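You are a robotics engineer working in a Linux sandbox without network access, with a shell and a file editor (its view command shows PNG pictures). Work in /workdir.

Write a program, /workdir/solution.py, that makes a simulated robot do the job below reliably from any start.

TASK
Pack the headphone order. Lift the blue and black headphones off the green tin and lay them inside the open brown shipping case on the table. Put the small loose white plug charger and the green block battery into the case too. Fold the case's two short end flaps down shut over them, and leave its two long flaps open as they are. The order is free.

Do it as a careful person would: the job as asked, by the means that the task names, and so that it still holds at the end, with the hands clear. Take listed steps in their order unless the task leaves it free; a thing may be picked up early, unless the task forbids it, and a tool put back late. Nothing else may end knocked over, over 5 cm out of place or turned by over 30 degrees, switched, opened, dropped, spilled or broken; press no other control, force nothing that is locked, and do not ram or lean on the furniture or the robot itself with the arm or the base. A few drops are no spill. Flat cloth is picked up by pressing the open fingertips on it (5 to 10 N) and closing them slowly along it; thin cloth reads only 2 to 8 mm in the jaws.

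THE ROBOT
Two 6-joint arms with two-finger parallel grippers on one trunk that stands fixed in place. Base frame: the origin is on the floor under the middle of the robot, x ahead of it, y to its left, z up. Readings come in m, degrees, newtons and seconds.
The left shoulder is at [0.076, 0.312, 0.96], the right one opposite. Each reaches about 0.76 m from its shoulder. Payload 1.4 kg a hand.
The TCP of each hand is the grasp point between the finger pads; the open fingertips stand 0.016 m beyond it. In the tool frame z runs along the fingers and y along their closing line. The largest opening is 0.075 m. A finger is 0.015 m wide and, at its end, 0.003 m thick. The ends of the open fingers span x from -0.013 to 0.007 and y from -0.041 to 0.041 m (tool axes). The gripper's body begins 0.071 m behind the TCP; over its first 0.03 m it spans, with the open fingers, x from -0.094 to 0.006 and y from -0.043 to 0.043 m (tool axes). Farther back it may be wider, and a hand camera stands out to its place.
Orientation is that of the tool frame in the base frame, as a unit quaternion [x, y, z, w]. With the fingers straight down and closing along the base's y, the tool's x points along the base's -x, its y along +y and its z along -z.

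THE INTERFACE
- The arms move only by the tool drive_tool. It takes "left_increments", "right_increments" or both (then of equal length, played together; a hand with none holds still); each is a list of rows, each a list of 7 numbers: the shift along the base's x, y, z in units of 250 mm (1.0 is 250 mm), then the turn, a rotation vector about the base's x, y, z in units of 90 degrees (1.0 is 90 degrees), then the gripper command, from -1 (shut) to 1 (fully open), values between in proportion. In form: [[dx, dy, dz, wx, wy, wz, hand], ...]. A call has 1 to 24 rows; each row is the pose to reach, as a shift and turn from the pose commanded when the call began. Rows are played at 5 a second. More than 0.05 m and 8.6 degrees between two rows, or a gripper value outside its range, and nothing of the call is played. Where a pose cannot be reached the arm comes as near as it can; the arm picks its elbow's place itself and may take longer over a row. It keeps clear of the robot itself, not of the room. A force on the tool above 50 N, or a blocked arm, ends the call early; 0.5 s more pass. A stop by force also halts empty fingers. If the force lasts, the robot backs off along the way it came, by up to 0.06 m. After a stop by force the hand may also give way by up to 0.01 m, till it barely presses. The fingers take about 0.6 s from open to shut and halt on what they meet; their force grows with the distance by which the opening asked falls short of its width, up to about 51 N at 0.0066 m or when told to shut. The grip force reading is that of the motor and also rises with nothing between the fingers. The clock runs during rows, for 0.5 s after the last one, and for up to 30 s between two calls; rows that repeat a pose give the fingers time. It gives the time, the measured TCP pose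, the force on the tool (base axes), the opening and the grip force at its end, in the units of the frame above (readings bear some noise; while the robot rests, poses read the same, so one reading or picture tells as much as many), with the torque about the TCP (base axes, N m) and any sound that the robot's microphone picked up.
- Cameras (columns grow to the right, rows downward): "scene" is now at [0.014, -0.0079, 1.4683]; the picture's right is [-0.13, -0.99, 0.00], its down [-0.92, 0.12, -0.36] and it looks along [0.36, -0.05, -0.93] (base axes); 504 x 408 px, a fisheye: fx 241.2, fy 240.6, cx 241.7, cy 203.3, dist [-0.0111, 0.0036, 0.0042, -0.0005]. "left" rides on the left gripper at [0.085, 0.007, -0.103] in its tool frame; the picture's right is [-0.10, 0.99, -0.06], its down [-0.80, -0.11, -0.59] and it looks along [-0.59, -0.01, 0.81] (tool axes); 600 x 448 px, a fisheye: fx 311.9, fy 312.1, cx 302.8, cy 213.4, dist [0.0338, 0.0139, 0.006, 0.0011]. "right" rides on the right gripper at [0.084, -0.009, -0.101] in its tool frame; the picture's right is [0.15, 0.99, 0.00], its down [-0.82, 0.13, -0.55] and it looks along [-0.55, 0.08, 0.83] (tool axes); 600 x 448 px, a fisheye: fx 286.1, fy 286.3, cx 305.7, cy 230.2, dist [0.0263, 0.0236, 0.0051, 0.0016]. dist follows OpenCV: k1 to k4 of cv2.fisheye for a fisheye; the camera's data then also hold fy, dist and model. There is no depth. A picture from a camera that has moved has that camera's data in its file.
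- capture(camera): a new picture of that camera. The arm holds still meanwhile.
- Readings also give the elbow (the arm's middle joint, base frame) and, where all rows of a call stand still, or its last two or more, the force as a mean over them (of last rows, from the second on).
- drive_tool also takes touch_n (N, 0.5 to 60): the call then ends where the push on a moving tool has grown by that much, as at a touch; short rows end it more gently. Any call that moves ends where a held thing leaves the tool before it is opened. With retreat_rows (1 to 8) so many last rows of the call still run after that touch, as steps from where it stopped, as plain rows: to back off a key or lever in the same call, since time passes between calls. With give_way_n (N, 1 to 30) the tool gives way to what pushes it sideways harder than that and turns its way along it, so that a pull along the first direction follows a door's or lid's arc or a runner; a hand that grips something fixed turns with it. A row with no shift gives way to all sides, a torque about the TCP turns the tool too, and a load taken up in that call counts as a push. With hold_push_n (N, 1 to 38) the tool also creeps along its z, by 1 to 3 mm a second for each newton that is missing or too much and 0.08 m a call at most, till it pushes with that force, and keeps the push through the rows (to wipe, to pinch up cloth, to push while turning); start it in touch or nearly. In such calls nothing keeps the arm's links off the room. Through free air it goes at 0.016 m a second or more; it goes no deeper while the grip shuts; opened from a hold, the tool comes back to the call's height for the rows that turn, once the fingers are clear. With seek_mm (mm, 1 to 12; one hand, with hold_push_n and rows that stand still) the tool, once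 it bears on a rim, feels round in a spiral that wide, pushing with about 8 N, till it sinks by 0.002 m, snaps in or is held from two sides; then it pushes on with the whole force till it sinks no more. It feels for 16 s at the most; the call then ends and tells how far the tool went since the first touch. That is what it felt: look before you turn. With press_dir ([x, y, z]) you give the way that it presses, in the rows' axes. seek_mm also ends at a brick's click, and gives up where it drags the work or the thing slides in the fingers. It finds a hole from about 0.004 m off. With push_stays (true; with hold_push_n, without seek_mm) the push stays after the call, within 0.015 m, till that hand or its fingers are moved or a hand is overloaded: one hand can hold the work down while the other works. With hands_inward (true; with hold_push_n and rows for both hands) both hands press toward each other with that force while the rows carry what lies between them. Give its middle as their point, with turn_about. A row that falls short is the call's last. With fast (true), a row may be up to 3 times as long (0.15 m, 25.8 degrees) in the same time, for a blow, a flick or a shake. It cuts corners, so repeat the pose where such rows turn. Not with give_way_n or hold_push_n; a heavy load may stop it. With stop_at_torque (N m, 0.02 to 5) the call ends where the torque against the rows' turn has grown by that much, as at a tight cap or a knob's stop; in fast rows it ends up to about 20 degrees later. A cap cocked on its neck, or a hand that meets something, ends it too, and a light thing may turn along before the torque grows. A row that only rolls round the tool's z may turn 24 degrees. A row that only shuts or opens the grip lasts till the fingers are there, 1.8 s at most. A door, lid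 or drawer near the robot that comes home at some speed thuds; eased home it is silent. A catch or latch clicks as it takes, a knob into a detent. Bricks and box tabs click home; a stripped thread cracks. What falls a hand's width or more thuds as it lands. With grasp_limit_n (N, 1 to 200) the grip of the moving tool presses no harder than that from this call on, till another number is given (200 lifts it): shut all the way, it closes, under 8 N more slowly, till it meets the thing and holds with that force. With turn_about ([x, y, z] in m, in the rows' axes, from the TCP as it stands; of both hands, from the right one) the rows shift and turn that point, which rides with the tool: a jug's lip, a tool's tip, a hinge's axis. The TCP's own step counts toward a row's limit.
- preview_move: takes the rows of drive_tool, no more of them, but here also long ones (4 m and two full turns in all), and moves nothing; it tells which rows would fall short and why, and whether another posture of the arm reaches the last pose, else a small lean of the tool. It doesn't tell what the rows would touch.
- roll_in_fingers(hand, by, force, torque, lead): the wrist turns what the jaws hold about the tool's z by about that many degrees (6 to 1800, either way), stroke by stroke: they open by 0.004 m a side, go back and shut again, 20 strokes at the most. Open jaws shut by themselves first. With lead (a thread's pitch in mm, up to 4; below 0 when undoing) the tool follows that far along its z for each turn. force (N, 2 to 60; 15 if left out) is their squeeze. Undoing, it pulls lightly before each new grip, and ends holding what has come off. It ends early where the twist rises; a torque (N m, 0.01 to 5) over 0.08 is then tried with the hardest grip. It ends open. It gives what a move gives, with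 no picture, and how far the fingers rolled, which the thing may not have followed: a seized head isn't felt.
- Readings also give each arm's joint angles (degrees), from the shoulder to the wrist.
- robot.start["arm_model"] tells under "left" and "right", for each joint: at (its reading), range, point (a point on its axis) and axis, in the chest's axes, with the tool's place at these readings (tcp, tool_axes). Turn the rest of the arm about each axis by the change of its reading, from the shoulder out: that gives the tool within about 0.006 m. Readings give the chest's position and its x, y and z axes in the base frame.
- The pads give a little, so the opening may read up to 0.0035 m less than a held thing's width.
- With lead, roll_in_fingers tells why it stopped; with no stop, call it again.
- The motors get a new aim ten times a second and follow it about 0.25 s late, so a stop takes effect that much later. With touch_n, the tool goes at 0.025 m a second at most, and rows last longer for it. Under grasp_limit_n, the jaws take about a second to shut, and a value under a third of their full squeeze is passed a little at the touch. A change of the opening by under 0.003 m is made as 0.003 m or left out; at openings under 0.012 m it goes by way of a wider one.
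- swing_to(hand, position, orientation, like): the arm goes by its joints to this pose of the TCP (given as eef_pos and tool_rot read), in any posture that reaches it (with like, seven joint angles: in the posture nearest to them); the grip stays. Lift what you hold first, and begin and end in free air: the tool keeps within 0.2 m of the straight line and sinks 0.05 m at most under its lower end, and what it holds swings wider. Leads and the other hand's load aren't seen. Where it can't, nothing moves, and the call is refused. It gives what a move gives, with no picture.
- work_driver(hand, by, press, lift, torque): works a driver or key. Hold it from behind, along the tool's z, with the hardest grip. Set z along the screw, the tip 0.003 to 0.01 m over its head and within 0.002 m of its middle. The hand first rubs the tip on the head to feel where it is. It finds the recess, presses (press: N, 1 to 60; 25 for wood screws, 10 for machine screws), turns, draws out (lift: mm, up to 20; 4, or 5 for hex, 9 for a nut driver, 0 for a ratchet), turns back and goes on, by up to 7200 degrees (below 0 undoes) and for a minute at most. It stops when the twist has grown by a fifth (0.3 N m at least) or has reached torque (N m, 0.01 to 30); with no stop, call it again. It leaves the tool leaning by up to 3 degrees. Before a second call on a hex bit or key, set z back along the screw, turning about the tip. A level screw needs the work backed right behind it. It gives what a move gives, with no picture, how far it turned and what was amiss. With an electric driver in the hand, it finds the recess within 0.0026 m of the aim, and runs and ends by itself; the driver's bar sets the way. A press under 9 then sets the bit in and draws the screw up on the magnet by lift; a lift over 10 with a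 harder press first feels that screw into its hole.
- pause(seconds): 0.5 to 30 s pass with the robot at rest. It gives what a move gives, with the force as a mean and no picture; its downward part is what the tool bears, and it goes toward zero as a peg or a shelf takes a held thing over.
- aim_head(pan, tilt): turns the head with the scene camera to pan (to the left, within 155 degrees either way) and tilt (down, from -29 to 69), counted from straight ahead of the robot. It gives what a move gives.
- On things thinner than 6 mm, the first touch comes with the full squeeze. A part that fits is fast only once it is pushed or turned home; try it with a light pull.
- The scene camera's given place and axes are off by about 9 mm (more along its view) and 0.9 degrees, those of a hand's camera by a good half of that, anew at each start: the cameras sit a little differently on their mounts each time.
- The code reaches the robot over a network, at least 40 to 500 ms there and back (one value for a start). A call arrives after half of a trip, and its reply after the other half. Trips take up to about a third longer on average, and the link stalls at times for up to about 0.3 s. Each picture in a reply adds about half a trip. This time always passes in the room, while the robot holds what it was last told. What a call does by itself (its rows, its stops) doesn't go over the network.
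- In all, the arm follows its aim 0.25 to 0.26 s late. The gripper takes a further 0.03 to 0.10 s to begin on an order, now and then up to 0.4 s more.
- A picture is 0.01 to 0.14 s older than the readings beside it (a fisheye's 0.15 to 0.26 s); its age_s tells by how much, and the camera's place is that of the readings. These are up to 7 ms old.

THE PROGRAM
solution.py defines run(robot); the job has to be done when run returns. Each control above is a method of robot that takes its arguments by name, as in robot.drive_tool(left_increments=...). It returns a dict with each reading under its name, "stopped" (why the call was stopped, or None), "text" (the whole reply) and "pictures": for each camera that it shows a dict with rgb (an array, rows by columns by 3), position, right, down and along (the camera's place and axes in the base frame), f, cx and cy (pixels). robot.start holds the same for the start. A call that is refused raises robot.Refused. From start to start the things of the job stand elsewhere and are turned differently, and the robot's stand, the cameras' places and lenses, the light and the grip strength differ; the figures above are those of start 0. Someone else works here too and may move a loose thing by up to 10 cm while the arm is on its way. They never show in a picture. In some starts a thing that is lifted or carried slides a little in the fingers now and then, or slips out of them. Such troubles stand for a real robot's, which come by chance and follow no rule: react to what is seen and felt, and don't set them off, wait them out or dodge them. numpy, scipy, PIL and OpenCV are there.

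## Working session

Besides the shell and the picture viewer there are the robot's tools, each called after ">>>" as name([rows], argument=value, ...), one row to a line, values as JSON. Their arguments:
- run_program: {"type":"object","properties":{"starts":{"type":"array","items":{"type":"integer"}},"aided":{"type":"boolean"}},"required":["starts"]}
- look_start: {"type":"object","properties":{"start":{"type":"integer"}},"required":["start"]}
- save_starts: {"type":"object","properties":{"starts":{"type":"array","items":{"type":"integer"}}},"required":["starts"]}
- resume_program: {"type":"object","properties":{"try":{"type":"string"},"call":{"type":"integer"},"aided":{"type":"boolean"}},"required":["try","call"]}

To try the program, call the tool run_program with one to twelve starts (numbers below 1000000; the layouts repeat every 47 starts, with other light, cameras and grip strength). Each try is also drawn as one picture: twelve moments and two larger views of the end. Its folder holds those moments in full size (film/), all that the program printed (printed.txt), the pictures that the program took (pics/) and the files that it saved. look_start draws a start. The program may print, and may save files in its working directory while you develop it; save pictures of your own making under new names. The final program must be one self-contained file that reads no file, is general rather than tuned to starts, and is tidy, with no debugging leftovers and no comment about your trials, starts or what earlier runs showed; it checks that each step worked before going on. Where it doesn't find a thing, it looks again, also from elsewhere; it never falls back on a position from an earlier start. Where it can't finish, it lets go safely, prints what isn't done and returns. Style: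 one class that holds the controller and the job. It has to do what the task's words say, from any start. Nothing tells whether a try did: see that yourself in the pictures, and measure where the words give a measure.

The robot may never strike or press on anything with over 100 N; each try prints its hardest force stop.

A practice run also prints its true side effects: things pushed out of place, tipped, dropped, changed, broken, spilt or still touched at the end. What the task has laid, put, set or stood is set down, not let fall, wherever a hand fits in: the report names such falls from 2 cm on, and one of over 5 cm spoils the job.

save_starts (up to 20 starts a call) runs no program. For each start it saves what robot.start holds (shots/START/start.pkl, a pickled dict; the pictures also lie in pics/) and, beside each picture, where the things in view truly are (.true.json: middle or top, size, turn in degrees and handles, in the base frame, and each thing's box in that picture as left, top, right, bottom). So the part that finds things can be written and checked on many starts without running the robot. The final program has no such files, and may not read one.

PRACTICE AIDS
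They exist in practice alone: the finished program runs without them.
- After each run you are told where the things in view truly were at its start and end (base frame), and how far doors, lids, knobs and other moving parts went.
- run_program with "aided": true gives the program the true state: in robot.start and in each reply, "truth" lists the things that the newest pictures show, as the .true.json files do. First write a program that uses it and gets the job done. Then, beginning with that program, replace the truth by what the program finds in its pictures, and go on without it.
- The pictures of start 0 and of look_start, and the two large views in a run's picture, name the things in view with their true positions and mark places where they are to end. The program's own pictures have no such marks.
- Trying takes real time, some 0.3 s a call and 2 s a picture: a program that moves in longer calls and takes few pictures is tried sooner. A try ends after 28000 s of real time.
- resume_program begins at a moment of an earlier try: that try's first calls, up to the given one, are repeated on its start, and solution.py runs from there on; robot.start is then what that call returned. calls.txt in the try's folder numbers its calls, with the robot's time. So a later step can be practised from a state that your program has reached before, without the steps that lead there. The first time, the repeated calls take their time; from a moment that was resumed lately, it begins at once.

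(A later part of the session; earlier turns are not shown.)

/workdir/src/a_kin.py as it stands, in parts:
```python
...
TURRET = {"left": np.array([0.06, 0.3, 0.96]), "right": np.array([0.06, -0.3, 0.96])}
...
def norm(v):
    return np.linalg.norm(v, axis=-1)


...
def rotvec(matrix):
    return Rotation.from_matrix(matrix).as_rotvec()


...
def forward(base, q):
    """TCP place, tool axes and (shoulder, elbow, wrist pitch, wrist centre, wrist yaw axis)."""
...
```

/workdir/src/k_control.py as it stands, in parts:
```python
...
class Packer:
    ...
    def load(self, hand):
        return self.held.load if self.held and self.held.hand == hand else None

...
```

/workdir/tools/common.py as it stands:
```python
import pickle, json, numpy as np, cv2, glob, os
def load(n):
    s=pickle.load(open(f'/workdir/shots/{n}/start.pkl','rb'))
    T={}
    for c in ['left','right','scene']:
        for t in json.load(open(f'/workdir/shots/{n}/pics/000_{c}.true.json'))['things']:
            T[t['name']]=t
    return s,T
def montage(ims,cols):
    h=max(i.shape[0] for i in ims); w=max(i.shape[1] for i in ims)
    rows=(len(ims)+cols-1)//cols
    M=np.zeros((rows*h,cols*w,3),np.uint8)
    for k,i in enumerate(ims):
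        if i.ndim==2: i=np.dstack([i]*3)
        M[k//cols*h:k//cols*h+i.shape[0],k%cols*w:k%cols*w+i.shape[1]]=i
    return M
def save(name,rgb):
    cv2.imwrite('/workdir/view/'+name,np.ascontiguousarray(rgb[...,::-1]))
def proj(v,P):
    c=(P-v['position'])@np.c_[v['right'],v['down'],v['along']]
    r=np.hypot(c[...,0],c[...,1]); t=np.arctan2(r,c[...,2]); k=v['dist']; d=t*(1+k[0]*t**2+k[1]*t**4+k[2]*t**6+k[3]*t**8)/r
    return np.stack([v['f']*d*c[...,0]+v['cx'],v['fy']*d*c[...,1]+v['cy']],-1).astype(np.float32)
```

```bash
cd /workdir && grep -n "^!" runs/020_start37/log.txt; N=$(grep -n "^! play" runs/020_start37/log.txt | head -1 | cut -d: -f1); sed -n "$((N-28)),$((N+22))p" runs/020_start37/log.txt | cut -c1-260; echo ....; sed -n 335,358p runs/020_start37/log.txt | cut -c1-240
```

```text
247:! set_grip the right arm fell short
248:! set_down the right arm fell short
249:! pack the right arm fell short
349:! approach the case has been moved
350:! take the case has been moved
351:! pack the case has been moved
....
> room_for_headphones headphones
< room_for_headphones () 0.0s
> best_transfer headphones {v=[0.621 0.029 0.81  0.534 0.333 0.267 0.122 0.134 0.614 0.781 0.827 0.794]} ()
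< best_transfer {hand=left cost=2.177 taken=0.462 u=[-0.881 -0.052  0.021 -0.004  0.005  0.051 -0.027  0.491  0.011 -0.006]} 0.3s
< plan_packing {hand=left cost=2.177 taken=0.462 u=[-0.881 -0.052  0.021 -0.004  0.005  0.051 -0.027  0.491  0.011 -0.006]} 0.3s
> take {hand=left cost=2.177 taken=0.462 u=[-0.881 -0.052  0.021 -0.004  0.005  0.051 -0.027  0.491  0.011 -0.006]}
> approach left [ 0.166  1.014  0.771  0.481 -0.13   0.175] 0.065
> travel left [ 0.269  0.999  0.57   0.563 -0.348  0.048]
   #129 left 13 t 297.4 [0.7112, 0.4215, 1.011] F [-14.7, -3.7, -3.0] open 0.0749 0.1  
      off [-2.  0.  5.]
> case_has_moved
> photograph scene
   #131 capture scene
< case_has_moved True 0.1s
! approach the case has been moved
! take the case has been moved
! pack the case has been moved
> recover
> check_case
> travel left [ 1.309 -0.611  1.484  1.431  0.     0.   ]
   #133 left 19 t 305.2 [0.1106, 0.4666, 1.1912] F [0.4, -0.3, 3.4] open 0.0749 0.2  
      off [2. 2. 2.]
> photograph scene
   #135 capture scenesed: invalid option -- '2'
Usage: sed [OPTION]... {script-only-if-no-other-script} [input-file]...

  -n, --quiet, --silent
                 suppress automatic printing of pattern space
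      --debug
                 annotate program execution
  -e script, --expression=script
                 add the script to the commands to be executed
  -f script-file, --file=script-file
                 add the contents of script-file to the commands to be executed
  --follow-symlinks
                 follow symlinks when processing in place
  -i[SUFFIX], --in-place[=SUFFIX]
                 edit files in place (makes backup if SUFFIX supplied)
  -l N, --line-length=N
                 specify the desired line-wrap length for the 'l' command
  --posix
                 disable all GNU extensions.
  -E, -r, --regexp-extended
                 use extended regular expressions in the script
                 (for portability use POSIX -E).
  -s, --separate
                 consider files as separate rather than as a single,
                 continuous long stream.
      --sandbox
                 operate in sandbox mode (disable e/r/w commands).
  -u, --unbuffered
                 load minimal amounts of data from the input files and flush
                 the output buffers more often
  -z, --null-data
                 separate lines by NUL characters
      --help     display this help and exit
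      --version  output version information and exit

If no -e, --expression, -f, or --file option is given, then the first
non-option argument is taken as the sed script to interpret.  All
remaining arguments are names of input files; if no input files are
specified, then the standard input is read.

GNU sed home page: <https://www.gnu.org/software/sed/>.
General help using GNU software: <https://www.gnu.org/gethelp/>.
```

```bash
cd /workdir && cat tools/lib.py; cat > /tmp/c.py <<'E'
import sys,pickle,numpy as np
sys.path.insert(0,'tools')
np.set_printoptions(precision=3,suppress=True,linewidth=200)
V=pickle.load(open('runs/%s/views.pkl'%sys.argv[1],'rb'))
last=None
for v in V:
    T=v['T']; c=T.get('empty shipping case')
    if not c: continue
    row=(tuple(np.round(c['centre'],3)),round(c['yaw']),tuple(round(t['now']) for k,t in T.items() if 'flap' in k))
    if row!=last: print(v['n'],v['camera'],[float(x) for x in row[0]],row[1:],None if v['case'] is None else v['case'][:4])
    last=row
E
cp /tmp/c.py tools/t_case.py; python tools/t_case.py 020_start37
```

```text
import sys,os,time; sys.path.insert(0,'/workdir/tools')
os.environ['OPENBLAS_NUM_THREADS']='1'
from common import *
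for f in sorted(glob.glob('/workdir/src/[a-j]_*.py'))+['/workdir/src/probe_base.py']:
    exec(compile(open(f).read(),f,'exec'))
np.set_printoptions(precision=3,suppress=True,linewidth=200,legacy='1.25')
def getviews(run):
    V,T=pickle.load(open(f'/workdir/runs/{run}/views.pkl','rb')); out=[]
    for v in V:
        w=read_picture(v); w.camera=v['cam']; w.tag=v['tag']; w.st=v['st']
        if w.camera!='scene':
            w.tcp=np.array(w.st[w.camera+'_eef_pos']); w.tool=Rotation.from_quat(w.st[w.camera+'_tool_rot']).as_matrix()
            w.opening=w.st[w.camera+'_opening']
        out.append(w)
    return out,T
def prep(V):
    for cam in set(v.camera for v in V):
        vs=[v for v in V if v.camera==cam]; cs=np.array([colour_cast(v.rgb) for v in vs]); w=cs[:,0]-cs[:,2]
        cast=np.median(cs[w<w.min()+0.12],0)
        for v in vs:
            develop(v,cast); v.slack=np.zeros(6); v.read=Rec(lens=v.lens,p=v.p,R=v.R)
            if cam=='scene': v.free=free_sight(v.lens)
            else:
                v.mount=Rec(lens=v.lens,p=v.tool.T@(v.p-v.tcp),R=v.tool.T@v.R); v.free=free_sight(v.lens,v.mount,v.opening,14); v.read=v.mount; v.q=inverse(TURRET[cam],v.tcp,v.tool)[0]
def draw(v,case=None,m=None,k=1):
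    im=(v.rgb*(0.6+0.4*v.free[...,None])).astype(np.uint8)
    if k!=1: im=cv2.resize(im,None,fx=k,fy=k,interpolation=cv2.INTER_CUBIC)
    if case is not None:
        i,px,t,n,o,_=visible_edges(v,case)
        for p,oo in zip(px,o): cv2.circle(im,tuple(np.int32(np.round((p+.5)*k-.5))),1,(255,0,0) if oo else (0,0,255),-1)
    if m is not None:
        for p in m.pixels: cv2.circle(im,tuple(np.int32(np.round((p+.5)*k-.5))),1,(0,255,0),-1)
    return im
def calviews(n):
    V,T=getviews(f'006_start{n}'); prep(V); cv,cal,ps=pickle.load(open(f'/workdir/runs/006_start{n}/ba.pkl','rb'))
    for v,(p,R,s) in zip(V,ps):
        v.p,v.R,v.slack=p,R,s
        if v.camera!='scene': v.free=free_sight(v.lens,shifted(v.read,cal[v.camera][9:]),v.opening,6)
    tc=true_case(T); fl=round((cv[3]-tc.yaw)/np.pi)%2; cv[8:]=np.roll(tc.v[8:],2*fl)
    return V,T,make_case(cv),cal
def crop(v,P,r,size=150,pts=None,img=None):
    c=project(v,np.array(P)); k=size/2/(r*v.lens.f[0]/norm(P-v.p))
    im=cv2.warpAffine(v.rgb if img is None else img,np.array([[k,0,size/2-k*c[0]],[0,k,size/2-k*c[1]]]),(size,size),flags=cv2.INTER_CUBIC)
    if pts is not None:
        for p in (project(v,pts)-c)*k+size/2: cv2.circle(im,tuple(np.int32(np.round(p))),1,(255,0,0),-1)
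    return im
def sees(v,case,P): return sample(v.free,project(v,np.array([P])))[0]>0.9 and not hidden(v.p,np.array([P]),case_boxes(case))[0]
def true_things(T):
    o={}
    if 'headphones' in T:
        t=T['headphones']; s=t['size'][1]/0.168; o['headphones']=make_headphones([*t['centre'][:2],t['centre'][2]-0.0325*s,np.radians(t['yaw']+90),s])
    if 'plug charger' in T:
        t=T['plug charger']; L,W,H=t['size']; y=np.radians(t['yaw']); c=np.array(t['centre'])-heading(y)*0.15*L
        o['charger']=make_block('charger',[*c[:2],t['foot_top_z'][0],y,0.7*L,W,H])
    if 'block battery' in T:
        t=T['block battery']; o['battery']=make_block('battery',[*t['centre'][:2],t['foot_top_z'][0],np.radians(t['yaw']),*t['size']])
    return o

def runviews(run,upto=1e9):
    out=[]
    for d in pickle.load(open(f'/workdir/runs/{run}/views.pkl','rb')):
        if d["n"]>upto: break
        v=Rec(**d); v.free=v.free.astype(np.float32); develop(v,v.cast); v.slack=np.zeros(6); out.append(v)
        if v.case is not None: v.case=make_case(v.case)
    return out
7 scene [0.625, 0.026, 0.865] (-150, (47, 31, 45, 46)) None
73 right [0.624, 0.026, 0.865] (-150, (47, 31, 45, 46)) [0.622 0.029 0.81  0.533]
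120 right [0.602, 0.016, 0.865] (-151, (48, 31, 45, 46)) [0.621 0.029 0.81  0.534]
188 scene [0.596, 0.011, 0.865] (-123, (50, 31, 46, 46)) [0.595 0.021 0.81  1.009]
199 scene [0.596, 0.011, 0.865] (-123, (50, 13, 46, 46)) [0.594 0.013 0.81  1.   ]
202 scene [0.596, 0.011, 0.865] (-123, (50, -7, 46, 46)) [0.594 0.013 0.81  1.   ]
205 scene [0.596, 0.011, 0.865] (-123, (51, -31, 46, 46)) [0.594 0.013 0.81  1.   ]
209 scene [0.596, 0.011, 0.865] (-123, (51, -50, 46, 46)) [0.594 0.013 0.81  1.   ]
228 scene [0.601, 0.005, 0.865] (-124, (51, -90, 46, 46)) [0.594 0.013 0.81  1.001]
244 scene [0.601, 0.014, 0.865] (-151, (55, -90, 46, 47)) [0.602 0.019 0.81  0.514]
255 scene [0.601, 0.014, 0.865] (-151, (41, -90, 46, 47)) [0.599 0.016 0.81  0.512]
258 scene [0.601, 0.014, 0.865] (-151, (16, -90, 46, 47)) [0.599 0.016 0.81  0.512]
261 scene [0.601, 0.014, 0.865] (-151, (-8, -90, 46, 47)) [0.599 0.016 0.81  0.512]
264 scene [0.601, 0.014, 0.865] (-151, (-31, -90, 46, 47)) [0.599 0.016 0.81  0.512]
272 scene [0.606, 0.018, 0.865] (-151, (-90, -90, 46, 47)) [0.599 0.016 0.81  0.512]
```

```bash
cd /workdir && sed -n 205,330p runs/020_start37/log.txt | grep -v "photograph\|      off\|> settle" | cut -c1-250
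```

```text
   #80 capture right
  last look {name=charger u=[ 0.608 -0.33   0.809 -0.637  0.958] v=[ 0.608 -0.33   0.809 -0.637  0.041  0.034  0.023] quality=1.115 stance=0 close=1}
< last_look [-0.002  0.    -0.001] 0.1s
   #81 right 8 t 187.0 [0.6091, -0.3324, 0.8392] F [0.0, -0.4, 1.6] open 0.0749 0.1  
   #82 right 1 t 187.9 [0.6082, -0.3323, 0.8348] F [-1.7, 0.1, 1.5] open 0.0749 0.1  
> touch_down right [-0.038  0.723  1.572  0.147 -0.146  0.297]
   #83 right 3 t 189.2 [0.6092, -0.3342, 0.8296] F [-5.1, 1.0, 5.9] open 0.0749 0.1  
> set_grip right 0.000 35
   #84 right 3 t 192.2 [0.611, -0.3333, 0.8288] F [-1.5, 0.6, 2.3] open 0.0416 29.8  
   #85 right 14 t 196.0 [0.6061, -0.3434, 0.9283] F [7.0, -0.7, -0.9] open 0.0416 29.7  
> set_down [ 0.529  1.086  0.816  0.705 -0.245  0.965] {name=charger v=[ 0.595  0.007  0.815 -0.424  0.042  0.035  0.024]}
> approach right [ 0.529  1.086  0.816  0.705 -0.245  0.965] 0.035
> travel right [ 0.46   0.928  0.594  0.899 -0.091  1.054]
   #86 right 24 t 201.5 [0.6295, -0.1163, 1.1239] F [-6.8, -2.8, -4.9] open 0.0416 28.9  
   #87 right 8 t 203.9 [0.6098, -0.0063, 1.0029] F [3.0, 0.9, 0.4] open 0.0416 29.2  
> case_has_moved
   #89 capture scene
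< case_has_moved False 0.1s
   #90 right 16 t 209.4 [0.6091, -0.0033, 0.8655] F [3.2, 1.5, -0.7] open 0.0416 28.7  
< approach <(3, 6)> 0.2s
   #91 right 4 t 210.9 [0.5967, 0.0055, 0.8446] F [6.5, 3.4, 1.2] open 0.0413 28.6  
   #92 right 1 t 211.8 [0.5976, 0.0069, 0.8444] F [7.2, 3.9, 2.5] open 0.0413 28.2  
   #93 right 1 t 212.7 [0.5973, 0.0071, 0.844] F [-0.9, -2.3, 1.9] open 0.0413 28.1  
> touch_down right [ 0.529  1.086  0.816  0.705 -0.245  0.965]
   #94 right 3 t 214.0 [0.6013, 0.0098, 0.8438] F [7.1, 3.8, 3.4] open 0.0413 28.5  
> set_grip right 0.057
   #95 right 3 t 216.0 [0.6027, 0.0081, 0.8448] F [-0.5, 0.5, 0.5] open 0.0573 0.1  ["right hand out of reach, approached as far as the arm can: row 1 (row 1: the arm can't take that pose from this posture; short by 0.0 m and 3.0 degrees)"]
! set_grip the right arm fell short
! set_down the right arm fell short
! pack the right arm fell short
> recover
> set_grip right 0.000 35
   #97 right 3 t 220.0 [0.6028, 0.0082, 0.8449] F [-0.2, -0.5, 0.8] open 0.0419 30.0  
> check_case
   #98 right 19 t 224.6 [0.5997, 0.0024, 0.9729] F [7.3, 4.2, 1.2] open 0.0419 29.5  
> travel right [-1.309 -0.611  1.484  1.431  0.     0.   ]
   #99 right 24 t 230.1 [0.4596, -0.4132, 1.1934] F [1.4, 0.1, -0.6] open 0.0419 29.7  
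   #100 right 19 t 234.5 [0.0963, -0.47, 1.1726] F [3.0, -0.4, -2.5] open 0.0419 29.4  
   #102 capture scene
> pack charger
> room_for_headphones charger
> best_transfer headphones {v=[0.621 0.029 0.81  0.534 0.333 0.267 0.122 0.134 0.614 0.781 0.827 0.794]}
< best_transfer {hand=left cost=2.017 taken=0.596 u=[-0.864  0.028  0.083  0.001  0.009  0.047 -0.022  0.431 -0.053  0.149]} 0.3s
< room_for_headphones ({name=headphones v=[0.673 0.034 0.815 0.313 1.192]}) 0.3s
> set_down [ 0.517  1.094  0.805  0.704 -0.209  1.037] {name=charger v=[ 0.599  0.01   0.815 -0.493  0.042  0.035  0.024]}
> approach right [ 0.517  1.094  0.805  0.704 -0.209  1.037] 0.035
> travel right [ 0.476  0.895  0.663  0.842 -0.134  1.037]
   #103 right 24 t 242.3 [0.5102, -0.3118, 1.1897] F [-7.9, -1.2, -7.9] open 0.0419 29.6  
   #104 right 19 t 246.8 [0.5967, -0.0032, 0.9859] F [3.8, 1.4, 0.4] open 0.0419 29.4  
> case_has_moved
   #106 capture scene
< case_has_moved False 0.1s
   #107 right 16 t 252.3 [0.5982, -0.0004, 0.869] F [0.8, 0.4, 0.7] open 0.0419 29.7  
   #108 right 2 t 253.5 [0.5948, -0.004, 0.8508] F [-4.3, -1.8, 0.7] open 0.0419 29.3  
   #109 right 1 t 254.4 [0.5954, -0.0053, 0.8507] F [-2.5, -1.3, -0.9] open 0.0419 29.6  
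< approach <(4, 6)> 0.2s
   #110 right 5 t 256.1 [0.6007, 0.0049, 0.8437] F [4.0, 2.1, 5.4] open 0.0419 29.4  
   #111 right 1 t 257.1 [0.6031, 0.0083, 0.844] F [-0.4, -0.7, 6.2] open 0.0419 29.7  
   #112 right 1 t 258.0 [0.603, 0.0086, 0.844] F [-0.4, -1.4, 5.0] open 0.0419 29.0  
> touch_down right [ 0.517  1.094  0.805  0.704 -0.209  1.037]
   #113 right 4 t 259.5 [0.6052, 0.0128, 0.8437] F [2.7, 1.5, 6.9] open 0.0419 29.0  
> set_grip right 0.058
   #114 right 3 t 261.0 [0.6064, 0.0155, 0.8444] F [2.1, -0.3, 7.6] open 0.0576 0.1  
   #115 right 24 t 266.7 [0.5788, 0.0003, 0.9539] F [6.7, 4.6, 1.3] open 0.0579 0.1  
   #116 right 1 t 267.6 [0.5793, -0.0011, 0.962] F [10.4, 6.1, 2.7] open 0.0579 0.0  
> locate charger
  found {quality=0 close=0}
> look_closely charger [0.599 0.01  0.827]
> set_grip right 0.075 15
   #117 right 3 t 269.2 [0.5789, -0.0006, 0.9617] F [5.7, 3.4, 0.9] open 0.0749 0.1  
> travel right [ 0.533  0.568  1.218  0.606  0.051 -1.437]
   #118 right 22 t 274.4 [0.5686, -0.0294, 0.9978] F [2.0, 1.1, 1.1] open 0.0749 0.0  
   #120 capture right
  found {name=charger u=[ 0.594 -0.002  0.818 -0.654  1.047] v=[ 0.594 -0.002  0.818 -0.654  0.045  0.037  0.026] quality=1.214 stance=0 close=1}
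< locate {name=charger u=[ 0.594 -0.002  0.818 -0.654  1.047] v=[ 0.594 -0.002  0.818 -0.654  0.045  0.037  0.026] quality=1.214 stance=0 close=1} 0.5s
> pack headphones
> locate headphones
  found {quality=0 close=0}
> look_closely headphones [0.749 0.32  0.905]
> travel right [-1.309 -0.611  1.484  1.431  0.     0.   ]
   #121 right 24 t 281.9 [0.1934, -0.4893, 1.1321] F [-1.1, 0.0, -4.4] open 0.0749 0.0  
   #122 right 5 t 283.7 [0.0958, -0.4701, 1.1744] F [-1.4, -0.4, -4.8] open 0.0749 0.0  
> travel left [ 0.546  0.595  1.027  0.987 -0.758 -1.623]
   #123 left 15 t 287.6 [0.5627, 0.4352, 1.0931] F [0.5, 1.1, 0.8] open 0.0749 0.1  
   #125 capture left
  found {name=headphones u=[ 0.744  0.32   0.811 -0.094  1.17 ] v=[ 0.744  0.32   0.87  -0.094  1.17 ] quality=0.717 stance=0 close=1}
> look_closely headphones [0.744 0.32  0.905]
> travel left [ 0.401  0.496  1.201  0.772 -0.526 -1.338]
   #126 left 4 t 291.2 [0.58, 0.3888, 1.0601] F [1.5, 1.8, -0.5] open 0.0749 0.1  
```

```bash
cd /workdir && grep -l "out of reach" runs/0[12]*/log.txt; grep -h "out of reach, " runs/0[12]*/log.txt | cut -c1-330; cat runs/0[12]*/printed.txt | sort | uniq -c | sort -rn | head -30; for r in runs/01[2-9]* runs/020*; do n=$(grep -c "case_has_moved True" $r/log.txt); [ $n -gt 0 ] && echo $r $n; done
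```

```text
runs/011_start9/log.txt
runs/020_start37/log.txt
   #95 right 3 t 216.0 [0.6027, 0.0081, 0.8448] F [-0.5, 0.5, 0.5] open 0.0573 0.1  ["right hand out of reach, approached as far as the arm can: row 1 (row 1: the arm can't take that pose from this posture; short by 0.0 m and 3.0 degrees)"]
     41 The order is packed and the end flaps are shut.
     13 Setback: the charger cannot be found.
     10 Setback: the charger cannot be got at.
      7 Setback: the headphones cannot be found.
      7 Setback: the battery cannot be found.
      6 Setback: the charger cannot be seen where expected.
      5 Setback: the battery cannot be seen where expected.
      3 Setback: the charger is not in the fingers.
      3 Setback: a flap is out of reach.
      3 Not done: packing the charger, folding the flaps.
      2 Setback: the headphones cannot be seen where expected.
      2 Setback: the case has been moved.
      1 {'name': 'plug charger', 'centre': [0.522, -0.224, 0.719], 'size': [0.06, 0.035, 0.021], 'yaw': 75.0, 'tilt': 0, 'foot_top_z': [0.708, 0.73]}
      1 up cmd [ 0.4775 -0.2829  0.7431] tcp [ 0.4767 -0.2829  0.7352] [5.0, -0.6, -1.8] 0.0749 None []
      1 still cmd [ 0.4775 -0.2829  0.7331] tcp [ 0.48   -0.2832  0.7251] [-5.8, 0.3, 4.4] 0.0749 None []
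      1 shut tcp [ 0.4783 -0.2836  0.7272] charger in tool mm [ 7.1 -0.4 10.5] [0.706, 0.728] 0.0312 27.3 None
      1 shut tcp [ 0.4772 -0.2827  0.7329] charger in tool mm [ 5.7 -1.8 16. ] [0.706, 0.728] 0.031 26.7 None
      1 shut cmd [ 0.4775 -0.2829  0.7331] tcp [ 0.482  -0.2854  0.7231] [-5.0, -0.5, 4.7] 0.031 None []
      1 shut 181.9 tcp [ 0.5192 -0.2361  0.7243] in tool [-11.3  -0.1   7.4] [0.708, 0.73] 75.0 0.0352 35.0 None
      1 press cmd [ 0.4775 -0.2829  0.7331] tcp [ 0.48   -0.2832  0.7251] [-5.3, 0.1, 4.9] 0.0749 None []
      1 press cmd [ 0.4775 -0.2829  0.7331] tcp [ 0.4799 -0.2829  0.7253] [-3.2, 0.1, 2.5] 0.0749 None []
      1 open tcp [ 0.4783 -0.2835  0.729 ] charger in tool mm [ 7.2  1.3 12.5] [0.706, 0.728] 0.0749 0.0 None
      1 open tcp [ 0.4775 -0.2829  0.7331] charger in tool mm [ 6.2  0.3 16.5] [0.706, 0.728] 0.0749 0.1 None
      1 open cmd [ 0.4775 -0.2829  0.7331] tcp [ 0.4775 -0.2829  0.7331] [-2.2, -0.1, 1.1] 0.0749 None []
      1 down cmd [ 0.4775 -0.2829  0.7331] tcp [ 0.4794 -0.2832  0.7336] [2.5, -0.6, 0.4] 0.0749 None []
      1 [11.   0.6  7.5] [0.743, 0.767]
      1 [11.   0.5  7.8] [0.706, 0.73]
      1 [10.7  0.3  7.9] [0.722, 0.746]
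      1 Setback: the right arm fell short.
      1 Setback: stopped in row 9 (right hand): the held thing left the tool; the commanded pose is now the measured one.
runs/018_start26 1
runs/020_start37 1
```

```bash
cd /workdir && cat src/h_find.py
```

```text
# ---------------------------------------------------------------- finding the things
# Length, width and height of a block of size 1 on each of its faces, the usual one first.
BLOCKS = {"battery": np.array([[0.0255, 0.0165, 0.043], [0.043, 0.0255, 0.0165], [0.043, 0.0165, 0.0255]]),
          "charger": np.array([[0.043, 0.035, 0.0245], [0.043, 0.0245, 0.035], [0.035, 0.0245, 0.043]])}
EXTENT = {"battery": np.array([0.02, 0.02, 0.02]), "charger": np.array([0.025, 0.025, 0.012]),
          "headphones": np.array([0.07, 0.07, 0.03])}
SLANT = {"battery": 0.6, "charger": 0.0, "headphones": 0.0}
SPACE = np.vstack([CORNERS, CORNERS / 2])
BLUE, BLACK, GREEN, LIME = range(4)
SURE, FAIR = 0.55, 0.35
CLOSE = 0.47


def in_sight(view, case):
    """1 where a picture shows what lies on the table or in the case, unhidden by the hand or by cardboard."""
    cols, rows = view.lens.size
    pixels = np.dstack(np.meshgrid(np.arange(1.5, cols, 4), np.arange(1.5, rows, 4)))
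    covered = hidden(view.p, on_level(view, pixels, case.table + 0.04), case_boxes(case) + TRUNK[:1])
    return view.free * cv2.resize(1 - cv2.dilate(covered.astype(np.float32), disc(1)), (int(cols), int(rows)))


def classify(view, case):
    """A view as colour classes, tones (brightness, tint, paleness, busyness) and grain (the edges' doubled directions).

    Lime is a green that is yellower than that of the print on the table.
    """
    light = cv2.GaussianBlur(np.log(view.grey), (0, 0), 0.8)
    share = np.exp(light - np.percentile(light[view.free > 0], 80))
    blue = ramp(view.blue, 0.15, 0.3) * ramp(view.blue - view.red, 0.25, 0.45)
    green = ramp(view.red, -0.05, -0.15) * ramp(view.blue, -0.04, -0.11)
    black = ramp(share, 0.45, 0.3) * ramp(view.red, -0.25, -0.12) * (1 - blue)
    pale = ramp(share, 0.25, 0.45) * ramp(np.abs(view.red - view.blue), 0.3, 0.2) * (1 - green)
    hue = np.divide(*(cv2.GaussianBlur(green * part, (0, 0), 2) - 1e-6 for part in (view.blue, view.red)))
    printed = np.clip(np.percentile(np.r_[hue[green * view.free > 0.9], 0.5], 40), 0.42, 0.6)
    down, right = np.gradient(cv2.GaussianBlur(light, (0, 0), 0.8))
    grain = np.dstack([right ** 2 - down ** 2, 2 * right * down]) / (right ** 2 + down ** 2 + 1e-4)[..., None]
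    return Rec(lens=view.lens, p=view.p, R=view.R, red=view.red, sight=in_sight(view, case),
               grain=cv2.GaussianBlur(grain, (0, 0), 1),
               classes=np.float32(np.dstack([blue, black, green, green * ramp(hue - printed, 0.03, 0.17)])),
               tones=np.float32(np.dstack([light, cv2.GaussianBlur(view.red - view.blue, (0, 0), 1.5), pale,
                                           cv2.GaussianBlur(np.hypot(*np.gradient(light)), (0, 0), 1.5)])))


def shown(view, place, extent):
    """The share of a space round a place that a view shows."""
    return sample(view.sight, project(view, place + SPACE * extent)).mean()


def headphone_patches():
    """Points on the headphones, their outward areas and their colours."""
    patches, toe = [], yaw_matrix(CUP_TOE)
    for angle in np.arange(14) * np.pi / 7:
        ring = np.array([np.cos(angle), 0, np.sin(angle)])
        for side, colour in ((1, BLUE), (-1, BLACK)):
            axis = np.array([0, side, 0])
            for radius, offset, facing, area in ((1, 0.2, 0, 9e-5), (0.97, 0.6, 0.3, 9e-5),
                                                 (0.85, 0.9, 1.1, 11e-5), (0.5, 1, np.pi / 2, 14e-5)):
                patches.append((CUP + toe @ (CUP_HALF * (radius * ring + offset * axis)),
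                                area * toe @ (np.cos(facing) * ring + np.sin(facing) * axis), colour))
    for k, (a, b) in enumerate(zip(BAND, BAND[1:])):
        outward, (thick, high) = np.cross(UP, unit(b - a)), (0.005, 0.016) if k < 2 else (0.011, 0.026)
        for part in (1 / 6, 1 / 2, 5 / 6):
            for way, offset, width in ((UP, high * UP, thick), *((s * outward, s * thick * outward + z * high * UP, high / 2)
                                                                for s in (1, -1) for z in (0.5, -0.5))):
                patches.append((a + part * (b - a) + offset / 2, way * width * norm(b - a) / 3,
                                BLUE if k + part < 2.7 else BLACK))
    points, areas, colours = map(np.array, zip(*patches))
    return np.vstack([points, points * MIRROR]), np.vstack([areas, areas * MIRROR]), np.r_[colours, colours]


def battery_patches(size, colour):
    """Points on the battery, their outward areas and their colours; the ends, with the terminals, count for less."""
    face = np.array([[1, y, z] for y in np.linspace(-0.8, 0.8, 5) for z in np.linspace(-0.8, 0.8, 5)])
    points = np.vstack([np.roll(sign * face, k, 1) for k in range(3) for sign in (1, -1)][:5])
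    areas = size.prod() / size / len(face) * np.where(size == size.max(), 0.4, 1)
    return (points + UP) * size / 2, np.trunc(points) * areas, np.full(len(points), colour)


def placed(u, points):
    """Points of a shape turned and sized by each sample (x, y, level, yaw, size), not yet shifted."""
    return points @ np.swapaxes(turn(u[:, 3:4] * UP), 1, 2) * u[:, 4, None, None]


def cover(views, patches, u):
    """For each sample of a shape's pose, its area that has the right colour and its area in sight, in all views."""
    points, areas = placed(u, patches[0]) + u[:, None, :3], placed(u, patches[1]) * u[:, 4, None, None]
    right = seen = 0
    for view in views:
        ray, pixels = view.p - points, project(view, points)
        weight = np.maximum(np.einsum("ijk,ijk->ij", areas, ray), 0) * sample(view.sight, pixels)
        weight *= (norm(view.p - u[:, :3]) ** -3 * view.lens.f[0] ** 2)[:, None]
        right += (weight * sample(view.classes, pixels)[:, np.arange(points.shape[1]), patches[2]]).sum(1)
        seen += weight.sum(1)
    return right, seen


def best_pose(misfit, limits, count=1200):
    """The sample (x, y, level, yaw, size) of least misfit within limits, and that misfit."""
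    return evolve(misfit, np.random.default_rng(0).uniform(*limits, (count, 5)), *limits, 8, count // 8)


def fit_patches(views, patches, limits, count=1200):
    """The pose of a coloured shape that suits the views best, and the share of it that has the right colour."""
    def misfit(u):
        right, seen = cover(views, patches, u)
        return 0.45 * seen - right

    best = best_pose(misfit, limits, count)[0]
    right, seen = cover(views, patches, best[None])
    return best, right[0] / (seen[0] + 20)


def fit_headphones(views, limits, on_tin):
    """The headphones by their blue and black, and by whether the green of their tin shows within them."""
    points, areas, colours = headphone_patches()
    lift = on_tin * 2 * TIN_HALF[2]
    u, quality = fit_patches(views, (points + lift * UP, areas, colours), limits, 2400)
    within_ring = level_grid(u, 0.03, u[2] + lift, 0.004)
    green = [sample(ramp(view.red, -0.05, -0.13) * view.sight, project(view, within_ring)).mean() for view in views]
    quality -= 0.3 * abs(on_tin - ramp(max(green), 0.2, 0.4))
    return make_headphones(u + [0, 0, lift * u[4], 0, 0]), u, quality


def fit_battery(views, limits, size, on_print):
    """The battery by its green, which must not go on round it."""
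    patches = battery_patches(size, GREEN)
    u, quality = fit_patches(views, patches, limits)
    right, seen = cover(views, patches, np.array([u, u * [1, 1, 1, 1, 1.8] - [0, 0, 0.4 * size[2], 0, 0]]))
    quality -= 0.7 * (right[1] - right[0]) / (seen[1] - seen[0] + 20)
    quality *= 1 - 0.6 * on_print * (1 - cover(views, battery_patches(size, LIME), u[None])[0][0] / (right[0] + 1))
    return make_block("battery", np.r_[u[:4], u[4] * size]), u, quality


def tones_at(view, points):
    pixels = project(view, points)
    light, tint, pale, busy = np.moveaxis(sample(view.tones, pixels), -1, 0)
    return Rec(light=light, tint=tint, pale=pale, busy=np.tanh(busy / 0.04), seen=sample(view.sight, pixels))


def edge_along(view, points, direction):
    """How clearly a view shows an edge through each row of points, along a direction."""
    pixels, tangent, _ = edge_frames(view, points, direction)
    (x, y), (even, odd) = np.moveaxis(tangent, -1, 0), np.moveaxis(sample(view.grain, pixels), -1, 0)
    return ((even * (y * y - x * x) - odd * 2 * x * y) * sample(view.sight, pixels)).mean(-1)


def charger_likeness(view, size, u):
    """For each sample of a pose, how much a view shows a plain, pale block with its shadow, prongs and socket.

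    The arrays run over the samples, the block's four sides and some points along each side.
    """
    def blend(values, weights):
        return (values * weights).sum(1) / (weights.sum(1) + 0.5)

    origin, scale = u[:, None, None, :3], u[:, 4, None, None, None]
    outward = heading(u[:, 3:4] + np.arange(4) * np.pi / 2)[:, :, None]
    to_side, rise = outward * scale * size[[0, 1, 0, 1], None, None] / 2, scale * size[2] * UP
    sideways, to_corner = np.roll(outward, -1, 1), np.roll(to_side, -1, 1)
    foot = origin + to_side + to_corner * np.linspace(-0.68, 0.68, 5)[:, None]
    facing = (unit(view.p - foot) * outward)[:, :, 2].sum(2)
    outline, shows = foot + rise * (facing <= 0)[..., None, None], ramp(facing, 0.1, 0.5)
    uprights = origin + 0.95 * (to_side + to_corner) + rise * np.c_[[0.3, 0.5, 0.7]]
    stands_out = (facing * np.roll(facing, -1, 1) < 0) * np.maximum(shows, np.roll(shows, -1, 1))
    edges = (np.sort(edge_along(view, outline - 0.001 * outward, sideways)) @ [0.18, 0.2, 0.08, 0.07]
             + 0.3 * blend(edge_along(view, foot + rise - 0.0015 * outward, sideways), shows)
             + 0.17 * blend(edge_along(view, uprights, UP), stands_out))

    core, inner = (tones_at(view, foot + rise - inset * outward) for inset in (0.009, 0.0045))
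    rind, near, around, far = (tones_at(view, outline + gap * outward) for gap in (-0.004, 0.002, 0.004, 0.009))
    warmer = np.tanh((np.minimum(rind.tint, core.tint + 0.005) - around.tint) / 0.015) * np.maximum(around.pale, 0.5)
    tinted = np.where(around.tint - core.tint > 0.15, 1.0, warmer) * around.seen
    shadow = np.tanh((far.light - near.light) / 0.08) * far.seen
    uneven = np.minimum(np.abs(core.light - inner.light) / 0.12, 1) + core.busy
    faces = (0.23 * tinted + 0.37 * shadow - 0.13 * uneven - 0.18 * (2 - core.pale - rind.pale)) * core.seen

    end, spread = (origin + to_side + rise / 2)[:, :1], sideways[:, :1] * np.reshape([-1, 1, -2, 2], (4, 1, 1))
    pins = end + 0.0095 * spread + outward[:, :1] * np.c_[[0.006, 0.009, 0.012, 0.015]]
    prongs, back = tones_at(view, pins), tones_at(view, (foot + rise / 2)[:, 2])
    busy = (prongs.busy * prongs.seen).mean(2)
    socket = np.tanh(2 * np.maximum(back.light[:, ::4].min(1) - back.light[:, 2], 0)) * back.seen[:, 2] * shows[:, 2]
    return (edges + faces.mean((1, 2)) + 0.25 * edge_along(view, pins[:, :2], outward[:, :1]).min(1)
            + 0.16 * (busy[:, :2].min(1) - busy[:, 2:].mean(1)) + 0.22 * socket)


def fit_charger(views, limits, size):
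    """The charger as the clearest view shows it, refitted within a little of that to each view."""
    def fit(view, bounds, count):
        return best_pose(lambda x: -charger_likeness(view, size, x), bounds, count)

    lead = min((fit(view, limits, 1000) for view in views), key=lambda found: found[1])[0]
    near = np.clip(lead + np.outer([-1, 1], [0.012, 0.012, 0.002, 0.15, 0.03]), *(limits + [[-0.005], [0.005]]))
    poses, misfits = zip(*(fit(view, near, 400) for view in views))
    u = np.average(poses, 0, np.maximum(np.negative(misfits), 0.05) ** 2)
    return make_block("charger", np.r_[u[:4], u[4] * size]), u, -np.mean(misfits)


def fit_thing(name, views, case, stance, guess, freedom):
    """A thing in one of its stances, within some freedom of a guess of (x, y, level, yaw, size)."""
    limits, outside = np.array([guess - freedom, guess + freedom]), not within(case, guess[:3])
    if name == "headphones":
        thing, u, quality = fit_headphones(views, limits, outside and stance == 0)
    elif name == "battery":
        thing, u, quality = fit_battery(views, limits, BLOCKS[name][stance], outside)
    else:
        thing, u, quality = fit_charger(views, limits, BLOCKS[name][stance])
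    shares = np.array([shown(view, thing.middle, EXTENT[name]) for view in views])
    close = sum(norm(view.p - thing.middle) < CLOSE and share > 0.6 for view, share in zip(views, shares))
    return Rec(**vars(thing), u=u, stance=stance, quality=quality * (0.6 + 0.4 * shares.max()), close=close)


def ring_kernel(radius, width):
    """Weights along a ring, and the directions to its middle."""
    offsets = np.mgrid[-20:21, -20:21]
    distance = np.hypot(*offsets) + 1e-9
    weights = np.exp(-((distance - radius) / width) ** 2)
    return weights / weights.sum(), -offsets / distance


def inward_rise(image, seen, radius, noise):
    """For each point of an image, how steadily the values rise toward it across a ring of some radius."""
    slope, (ring, directions) = np.array(np.gradient(image)), ring_kernel(radius, 2.5)
    slope *= seen / (np.hypot(*slope) + noise)
    return sum(cv2.filter2D(part, -1, ring * direction) for part, direction in zip(slope, directions))


def thing_cue(name, view, pixels, step):
    """How much the pixels of a level grid look like a thing's middle."""
    blue, _, green, lime = cv2.split(sample(view.classes * view.sight[..., None], pixels))
    if name == "headphones":
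        return cv2.filter2D(blue, -1, ring_kernel(0.078 / step, 0.02 / step)[0])
    if name == "battery":
        return cv2.GaussianBlur(0.25 * green + 0.75 * lime, (0, 0), 0.006 / step)
    light, tint, pale, _ = cv2.split(sample(view.tones, pixels))
    seen, unprinted = sample(view.sight, pixels), cv2.blur(cv2.morphologyEx(light, cv2.MORPH_CLOSE, disc(1)), (3, 3))
    outline = inward_rise(light, seen, 0.02 / step, 0.02) - 0.5 * inward_rise(unprinted, seen, 0.031 / step, 0.01)
    rough = cv2.GaussianBlur(np.tanh(np.hypot(*np.gradient(light)) / 0.06), (0, 0), 0.005 / step)
    plain = cv2.erode(pale * seen, disc(1)) + 1e-4
    near, wide = (cv2.GaussianBlur(tint * plain, (0, 0), s) / cv2.GaussianBlur(plain, (0, 0), s)
                  for s in (0.007 / step, 0.025 / step))
    return (0.08 + outline + 0.25 * np.tanh((near - wide) / 0.012) - 0.3 * rough) * cv2.erode(pale, disc(0.007 / step))


def sharpness(view, grid, pixels):
    """How well a view shows each point of a level grid."""
    return sample(view.sight, pixels) * np.clip(0.35 * (view.p - grid)[..., 2] / norm(view.p - grid) ** 2, 0, 1) ** 2


def work_area(table, grid):
    return (over_table(table, grid) > -0.01) & ((grid - table.corner) @ table.axes[:, 0] < 0.5)


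def likely_places(name, views, case, table):
    """The places in the work area that look most like a thing."""
    step, height, count = (0.006, 0.08, 2) if name == "headphones" else (0.002, 0.023, 10)
    grid = level_grid(case.foot, 0.6, case.table + height, step)
    total, seen = 0, 0.3
    for view in views:
        pixels = project(view, grid)
        weight = sharpness(view, grid, pixels)
        total, seen = total + weight * thing_cue(name, view, pixels, step), seen + weight
    score = total / seen * work_area(table, grid) * np.exp(-(norm(grid - case.foot) / 0.7) ** 2)
    peak = (score == ndimage.maximum_filter(score, 25)) & (score > max(0.3 * score.max(), 0.004))
    return grid[peak][np.argsort(-score[peak])[:count]]


def find_thing(name, views, case, table):
    """The best fit of a thing anywhere in the work area, to the two newest views of its place."""
    def fit(place, stance):
        seen = [view for view in views if shown(view, place, EXTENT[name]) > 0.6]
        seen = sorted(seen, key=lambda view: norm(view.p - place) < CLOSE - 0.02)[-2:]
        seen = seen or [max(views, key=lambda view: shown(view, place, EXTENT[name]))]
        reach, level = 0.05 if name == "headphones" else 0.019, case.table + FLOOR * within(case, place)
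        return fit_thing(name, seen, case, stance, np.r_[place[:2], level, 0, 1.05], [reach, reach, 0.002, 3.5, 0.17])

    found = sorted((fit(place, 0) for place in likely_places(name, views, case, table)), key=lambda t: -t.quality)
    found += [fit(thing.middle, stance) for thing in found[:2] for stance in (1, 2)[:1 + (name in BLOCKS)]]
    return max(found, key=lambda thing: thing.quality - 0.08 * bool(thing.stance), default=Rec(quality=0, close=0))


def least_seen(views, case, table, near, tried):
    """The part of the work area that the views show worst, rather near a place and not among those tried."""
    grid = level_grid(case.foot, 0.6, case.table + 0.02, 0.01)
    wanting = work_area(table, grid) * np.exp(-(norm(grid - near) / 0.4) ** 2)
    for view in views:
        wanting *= 1 - 0.8 * sharpness(view, grid, project(view, grid))
    for place in tried:
        wanting *= ramp(norm((grid - place)[..., :2]), 0.05, 0.15)
    return grid.reshape(-1, 3)[cv2.GaussianBlur(wanting, (0, 0), 3).argmax()]
```

```bash
cd /workdir && grep -A4 "travel right \[-1.309" runs/020_start37/log.txt | grep -B1 "off" | grep -v "^--" | cut -c1-120; grep -h "out of reach" runs/011_start9/log.txt | head -3 | cut -c1-200; python - <<'E'
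import pickle,numpy as np
np.set_printoptions(precision=3,suppress=True,linewidth=200)
J=pickle.load(open('/workdir/runs/020_start37/joints.pkl','rb'))
for j in J:
    if 89<=j[0]<=98: print(j[0],j[4][-1],j[5],np.degrees(j[4][-1]-j[5]).round(1))
E
```

```text
   #38 right 16 t 99.2 [0.1092, -0.4701, 1.1918] F [-2.1, -0.6, -5.4] open 0.0749 0.0  
      off [ 3. -2. -1.]
   #100 right 19 t 234.5 [0.0963, -0.47, 1.1726] F [3.0, -0.4, -2.5] open 0.0419 29.4  
      off [ -9.  -1. -21.]
   #122 right 5 t 283.7 [0.0958, -0.4701, 1.1744] F [-1.4, -0.4, -4.8] open 0.0749 0.0  
      off [ -9.  -1. -19.]
   #186 right 13 t 419.2 [0.0962, -0.4708, 1.1747] F [2.2, -1.4, -1.9] open 0.0448 0.2  
      off [ -9.  -2. -19.]
   #242 right 12 t 535.3 [0.0951, -0.4714, 1.1747] F [2.3, -0.5, -4.0] open 0.0454 0.1  
      off [-10.  -3. -18.]
   #270 right 19 t 586.7 [0.0946, -0.4706, 1.1788] F [2.9, 0.8, 2.9] open 0.0 37.9  
      off [-10.  -2. -15.]
! stroke a flap is out of reach
! fold a flap is out of reach
! stroke a flap is out of reach
90 [ 0.506  1.075  0.758  0.678 -0.239  0.909] [ 0.504  1.082  0.745  0.7   -0.239  0.916] [ 0.1 -0.4  0.8 -1.2 -0.  -0.4]
91 [ 0.526  1.084  0.816  0.662 -0.229  0.941] [ 0.524  1.089  0.799  0.673 -0.232  0.935] [ 0.2 -0.3  1.  -0.6  0.2  0.3]
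92 [ 0.529  1.081  0.828  0.655 -0.227  0.944] [ 0.525  1.084  0.814  0.653 -0.235  0.938] [ 0.2 -0.2  0.8  0.1  0.4  0.4]
93 [ 0.529  1.08   0.83   0.662 -0.223  0.946] [ 0.525  1.086  0.812  0.655 -0.231  0.941] [ 0.3 -0.3  1.   0.4  0.4  0.3]
94 [ 0.529  1.09   0.86   0.622 -0.223  0.946] [ 0.526  1.083  0.829  0.615 -0.233  0.942] [0.2 0.4 1.8 0.4 0.5 0.2]
95 [ 0.529  1.09   0.86   0.622 -0.223  0.946] [ 0.523  1.078  0.837  0.606 -0.235  0.939] [0.4 0.6 1.3 0.9 0.7 0.4]
97 [ 0.523  1.078  0.837  0.606 -0.235  0.939] [ 0.523  1.079  0.835  0.608 -0.236  0.941] [-0.  -0.1  0.1 -0.1  0.  -0.1]
98 [ 0.458  0.89   0.682  0.753 -0.06   0.998] [ 0.469  0.812  0.922  0.62  -0.069  1.005] [ -0.6   4.4 -13.8   7.6   0.5  -0.4]
```

```bash
cd /workdir && cp solution.py /tmp/sol_dev.py && cat > solution.py <<'E'
import numpy as np
def run(robot):
    def go(rows):
        r=robot.drive_tool(right_increments=[[x/0.25,0,z/0.25,0,0,0,1] for x,z in rows])
        print(r['t'],r['right_eef_pos'],r['stopped'],[l for l in r['text'].split('\n') if 'reach' in l or 'commanded' in l])
    print(robot.start['right_eef_pos'])
    go([(0,0.03*k) for k in (1,2,3)])
    go([(0,0.03*k) for k in (1,2,3,4,5,6,7,8,9,10,9,8,7,6,5,4,3,2,1,0)])
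    go([(0,0)])
    go([(0,0.03*k) for k in (1,2,3,4,5,6,7,8,9,10)])
    go([(0,0)])
    go([(0,-0.03*k) for k in (1,2,3)])
E
python - <<'E'
import pickle,numpy as np,glob,sys
sys.path.insert(0,'/workdir/tools')
exec(open('/workdir/src/a_kin.py').read())
np.set_printoptions(precision=1,suppress=True,linewidth=200)
D=[]
for f in sorted(glob.glob('/workdir/runs/0[12]*/joints.pkl')):
    if '020_start37' in f: continue
    for j in pickle.load(open(f,'rb')):
        a=j[4][-1]
        if abs(abs(a[0])-1.309)<0.12 and abs(a[1]+0.611)<0.12 and len(j[4])>3:
            p,R,_=forward(TURRET[j[1]],[a,j[5]]); D.append((norm(p[0]-p[1])*1000,np.degrees(norm(rotvec(R[0]@R[1].T))),np.degrees(np.abs(a-j[5]).max())))
D=np.array(D); print(len(D),np.percentile(D,[50,90,99,100],0))
E
```

```text
364 [[3.1 0.6 0.8]
 [5.  1.  1.8]
 [7.2 1.4 3.1]
 [8.7 1.8 4.4]]
```

>>> run_program(starts=[0], aided=true)

```text
start 0: the program ran to its end; ended at 7 s after 6 calls; force stops 0; side effects: none; picture: runs/021_start0/film.png
truly, at the start (base frame, m): headphones middle [0.554, 0.327, 0.797], turned -75.0 degrees; case top [0.593, 0.051, 0.719], turned -8.0 degrees; plug charger middle [0.513, -0.238, 0.725], turned 0.0 degrees; empty shipping case middle [0.593, 0.051, 0.765], turned -8.0 degrees; block battery middle [0.507, -0.188, 0.736], turned 132.0 degrees; empty shipping case right flap middle [0.778, 0.025, 0.847], turned to 57.2 degrees (shut -90.0, open 60.0); empty shipping case left flap middle [0.438, 0.073, 0.87], turned to 18.1 degrees (shut -90.0, open 60.0); empty shipping case front flap middle [0.572, -0.099, 0.86], turned to 45.1 degrees (shut -90.0, open 60.0); biscuit tin lid middle [0.554, 0.327, 0.758], turned -75.0 degrees
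truly, at the end (base frame, m): headphones middle [0.554, 0.327, 0.797], turned -75.0 degrees; case top [0.593, 0.051, 0.719], turned -8.0 degrees; plug charger middle [0.513, -0.238, 0.725], turned 0.0 degrees; empty shipping case middle [0.593, 0.051, 0.765], turned -8.0 degrees; block battery middle [0.507, -0.188, 0.736], turned 132.0 degrees; empty shipping case right flap middle [0.778, 0.025, 0.847], turned to 57.2 degrees (shut -90.0, open 60.0); empty shipping case left flap middle [0.438, 0.073, 0.87], turned to 18.1 degrees (shut -90.0, open 60.0); empty shipping case front flap middle [0.572, -0.099, 0.86], turned to 45.1 degrees (shut -90.0, open 60.0); biscuit tin lid middle [0.554, 0.327, 0.758], turned -75.0 degrees
truly, parts that move: empty shipping case right flap turns from -90 (shut) to 60 (open) degrees: 57.2 at the start, 57.2 to 57.2 on the way, 57.2 at the end; empty shipping case left flap turns from -90 (shut) to 60 (open) degrees: 18.1 at the start, 18.1 to 18.1 on the way, 18.1 at the end; empty shipping case front flap turns from -90 (shut) to 60 (open) degrees: 45.1 at the start, 45.1 to 45.1 on the way, 45.1 at the end
[0.3978, -0.3022, 0.8844]
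1.3 [0.3989, -0.3032, 0.9708] None []
2.5 [0.3995, -0.3024, 1.0116] None ['right hand out of reach, approached as far as the arm can: row 2 (row 2: joint 4 at its end (1 is at the shoulder); short by 0.027 m and 0.0 degrees)']
3.4 [0.3996, -0.3024, 1.0115] None []
4.4 [0.4, -0.3023, 1.0117] None ['right hand out of reach, approached as far as the arm can: row 1 (row 1: joint 4 at its end (1 is at the shoulder); short by 0.027 m and 0.0 degrees)']
5.4 [0.4, -0.3023, 1.0117] None []
6.8 [0.3973, -0.3021, 0.9183] None []
```

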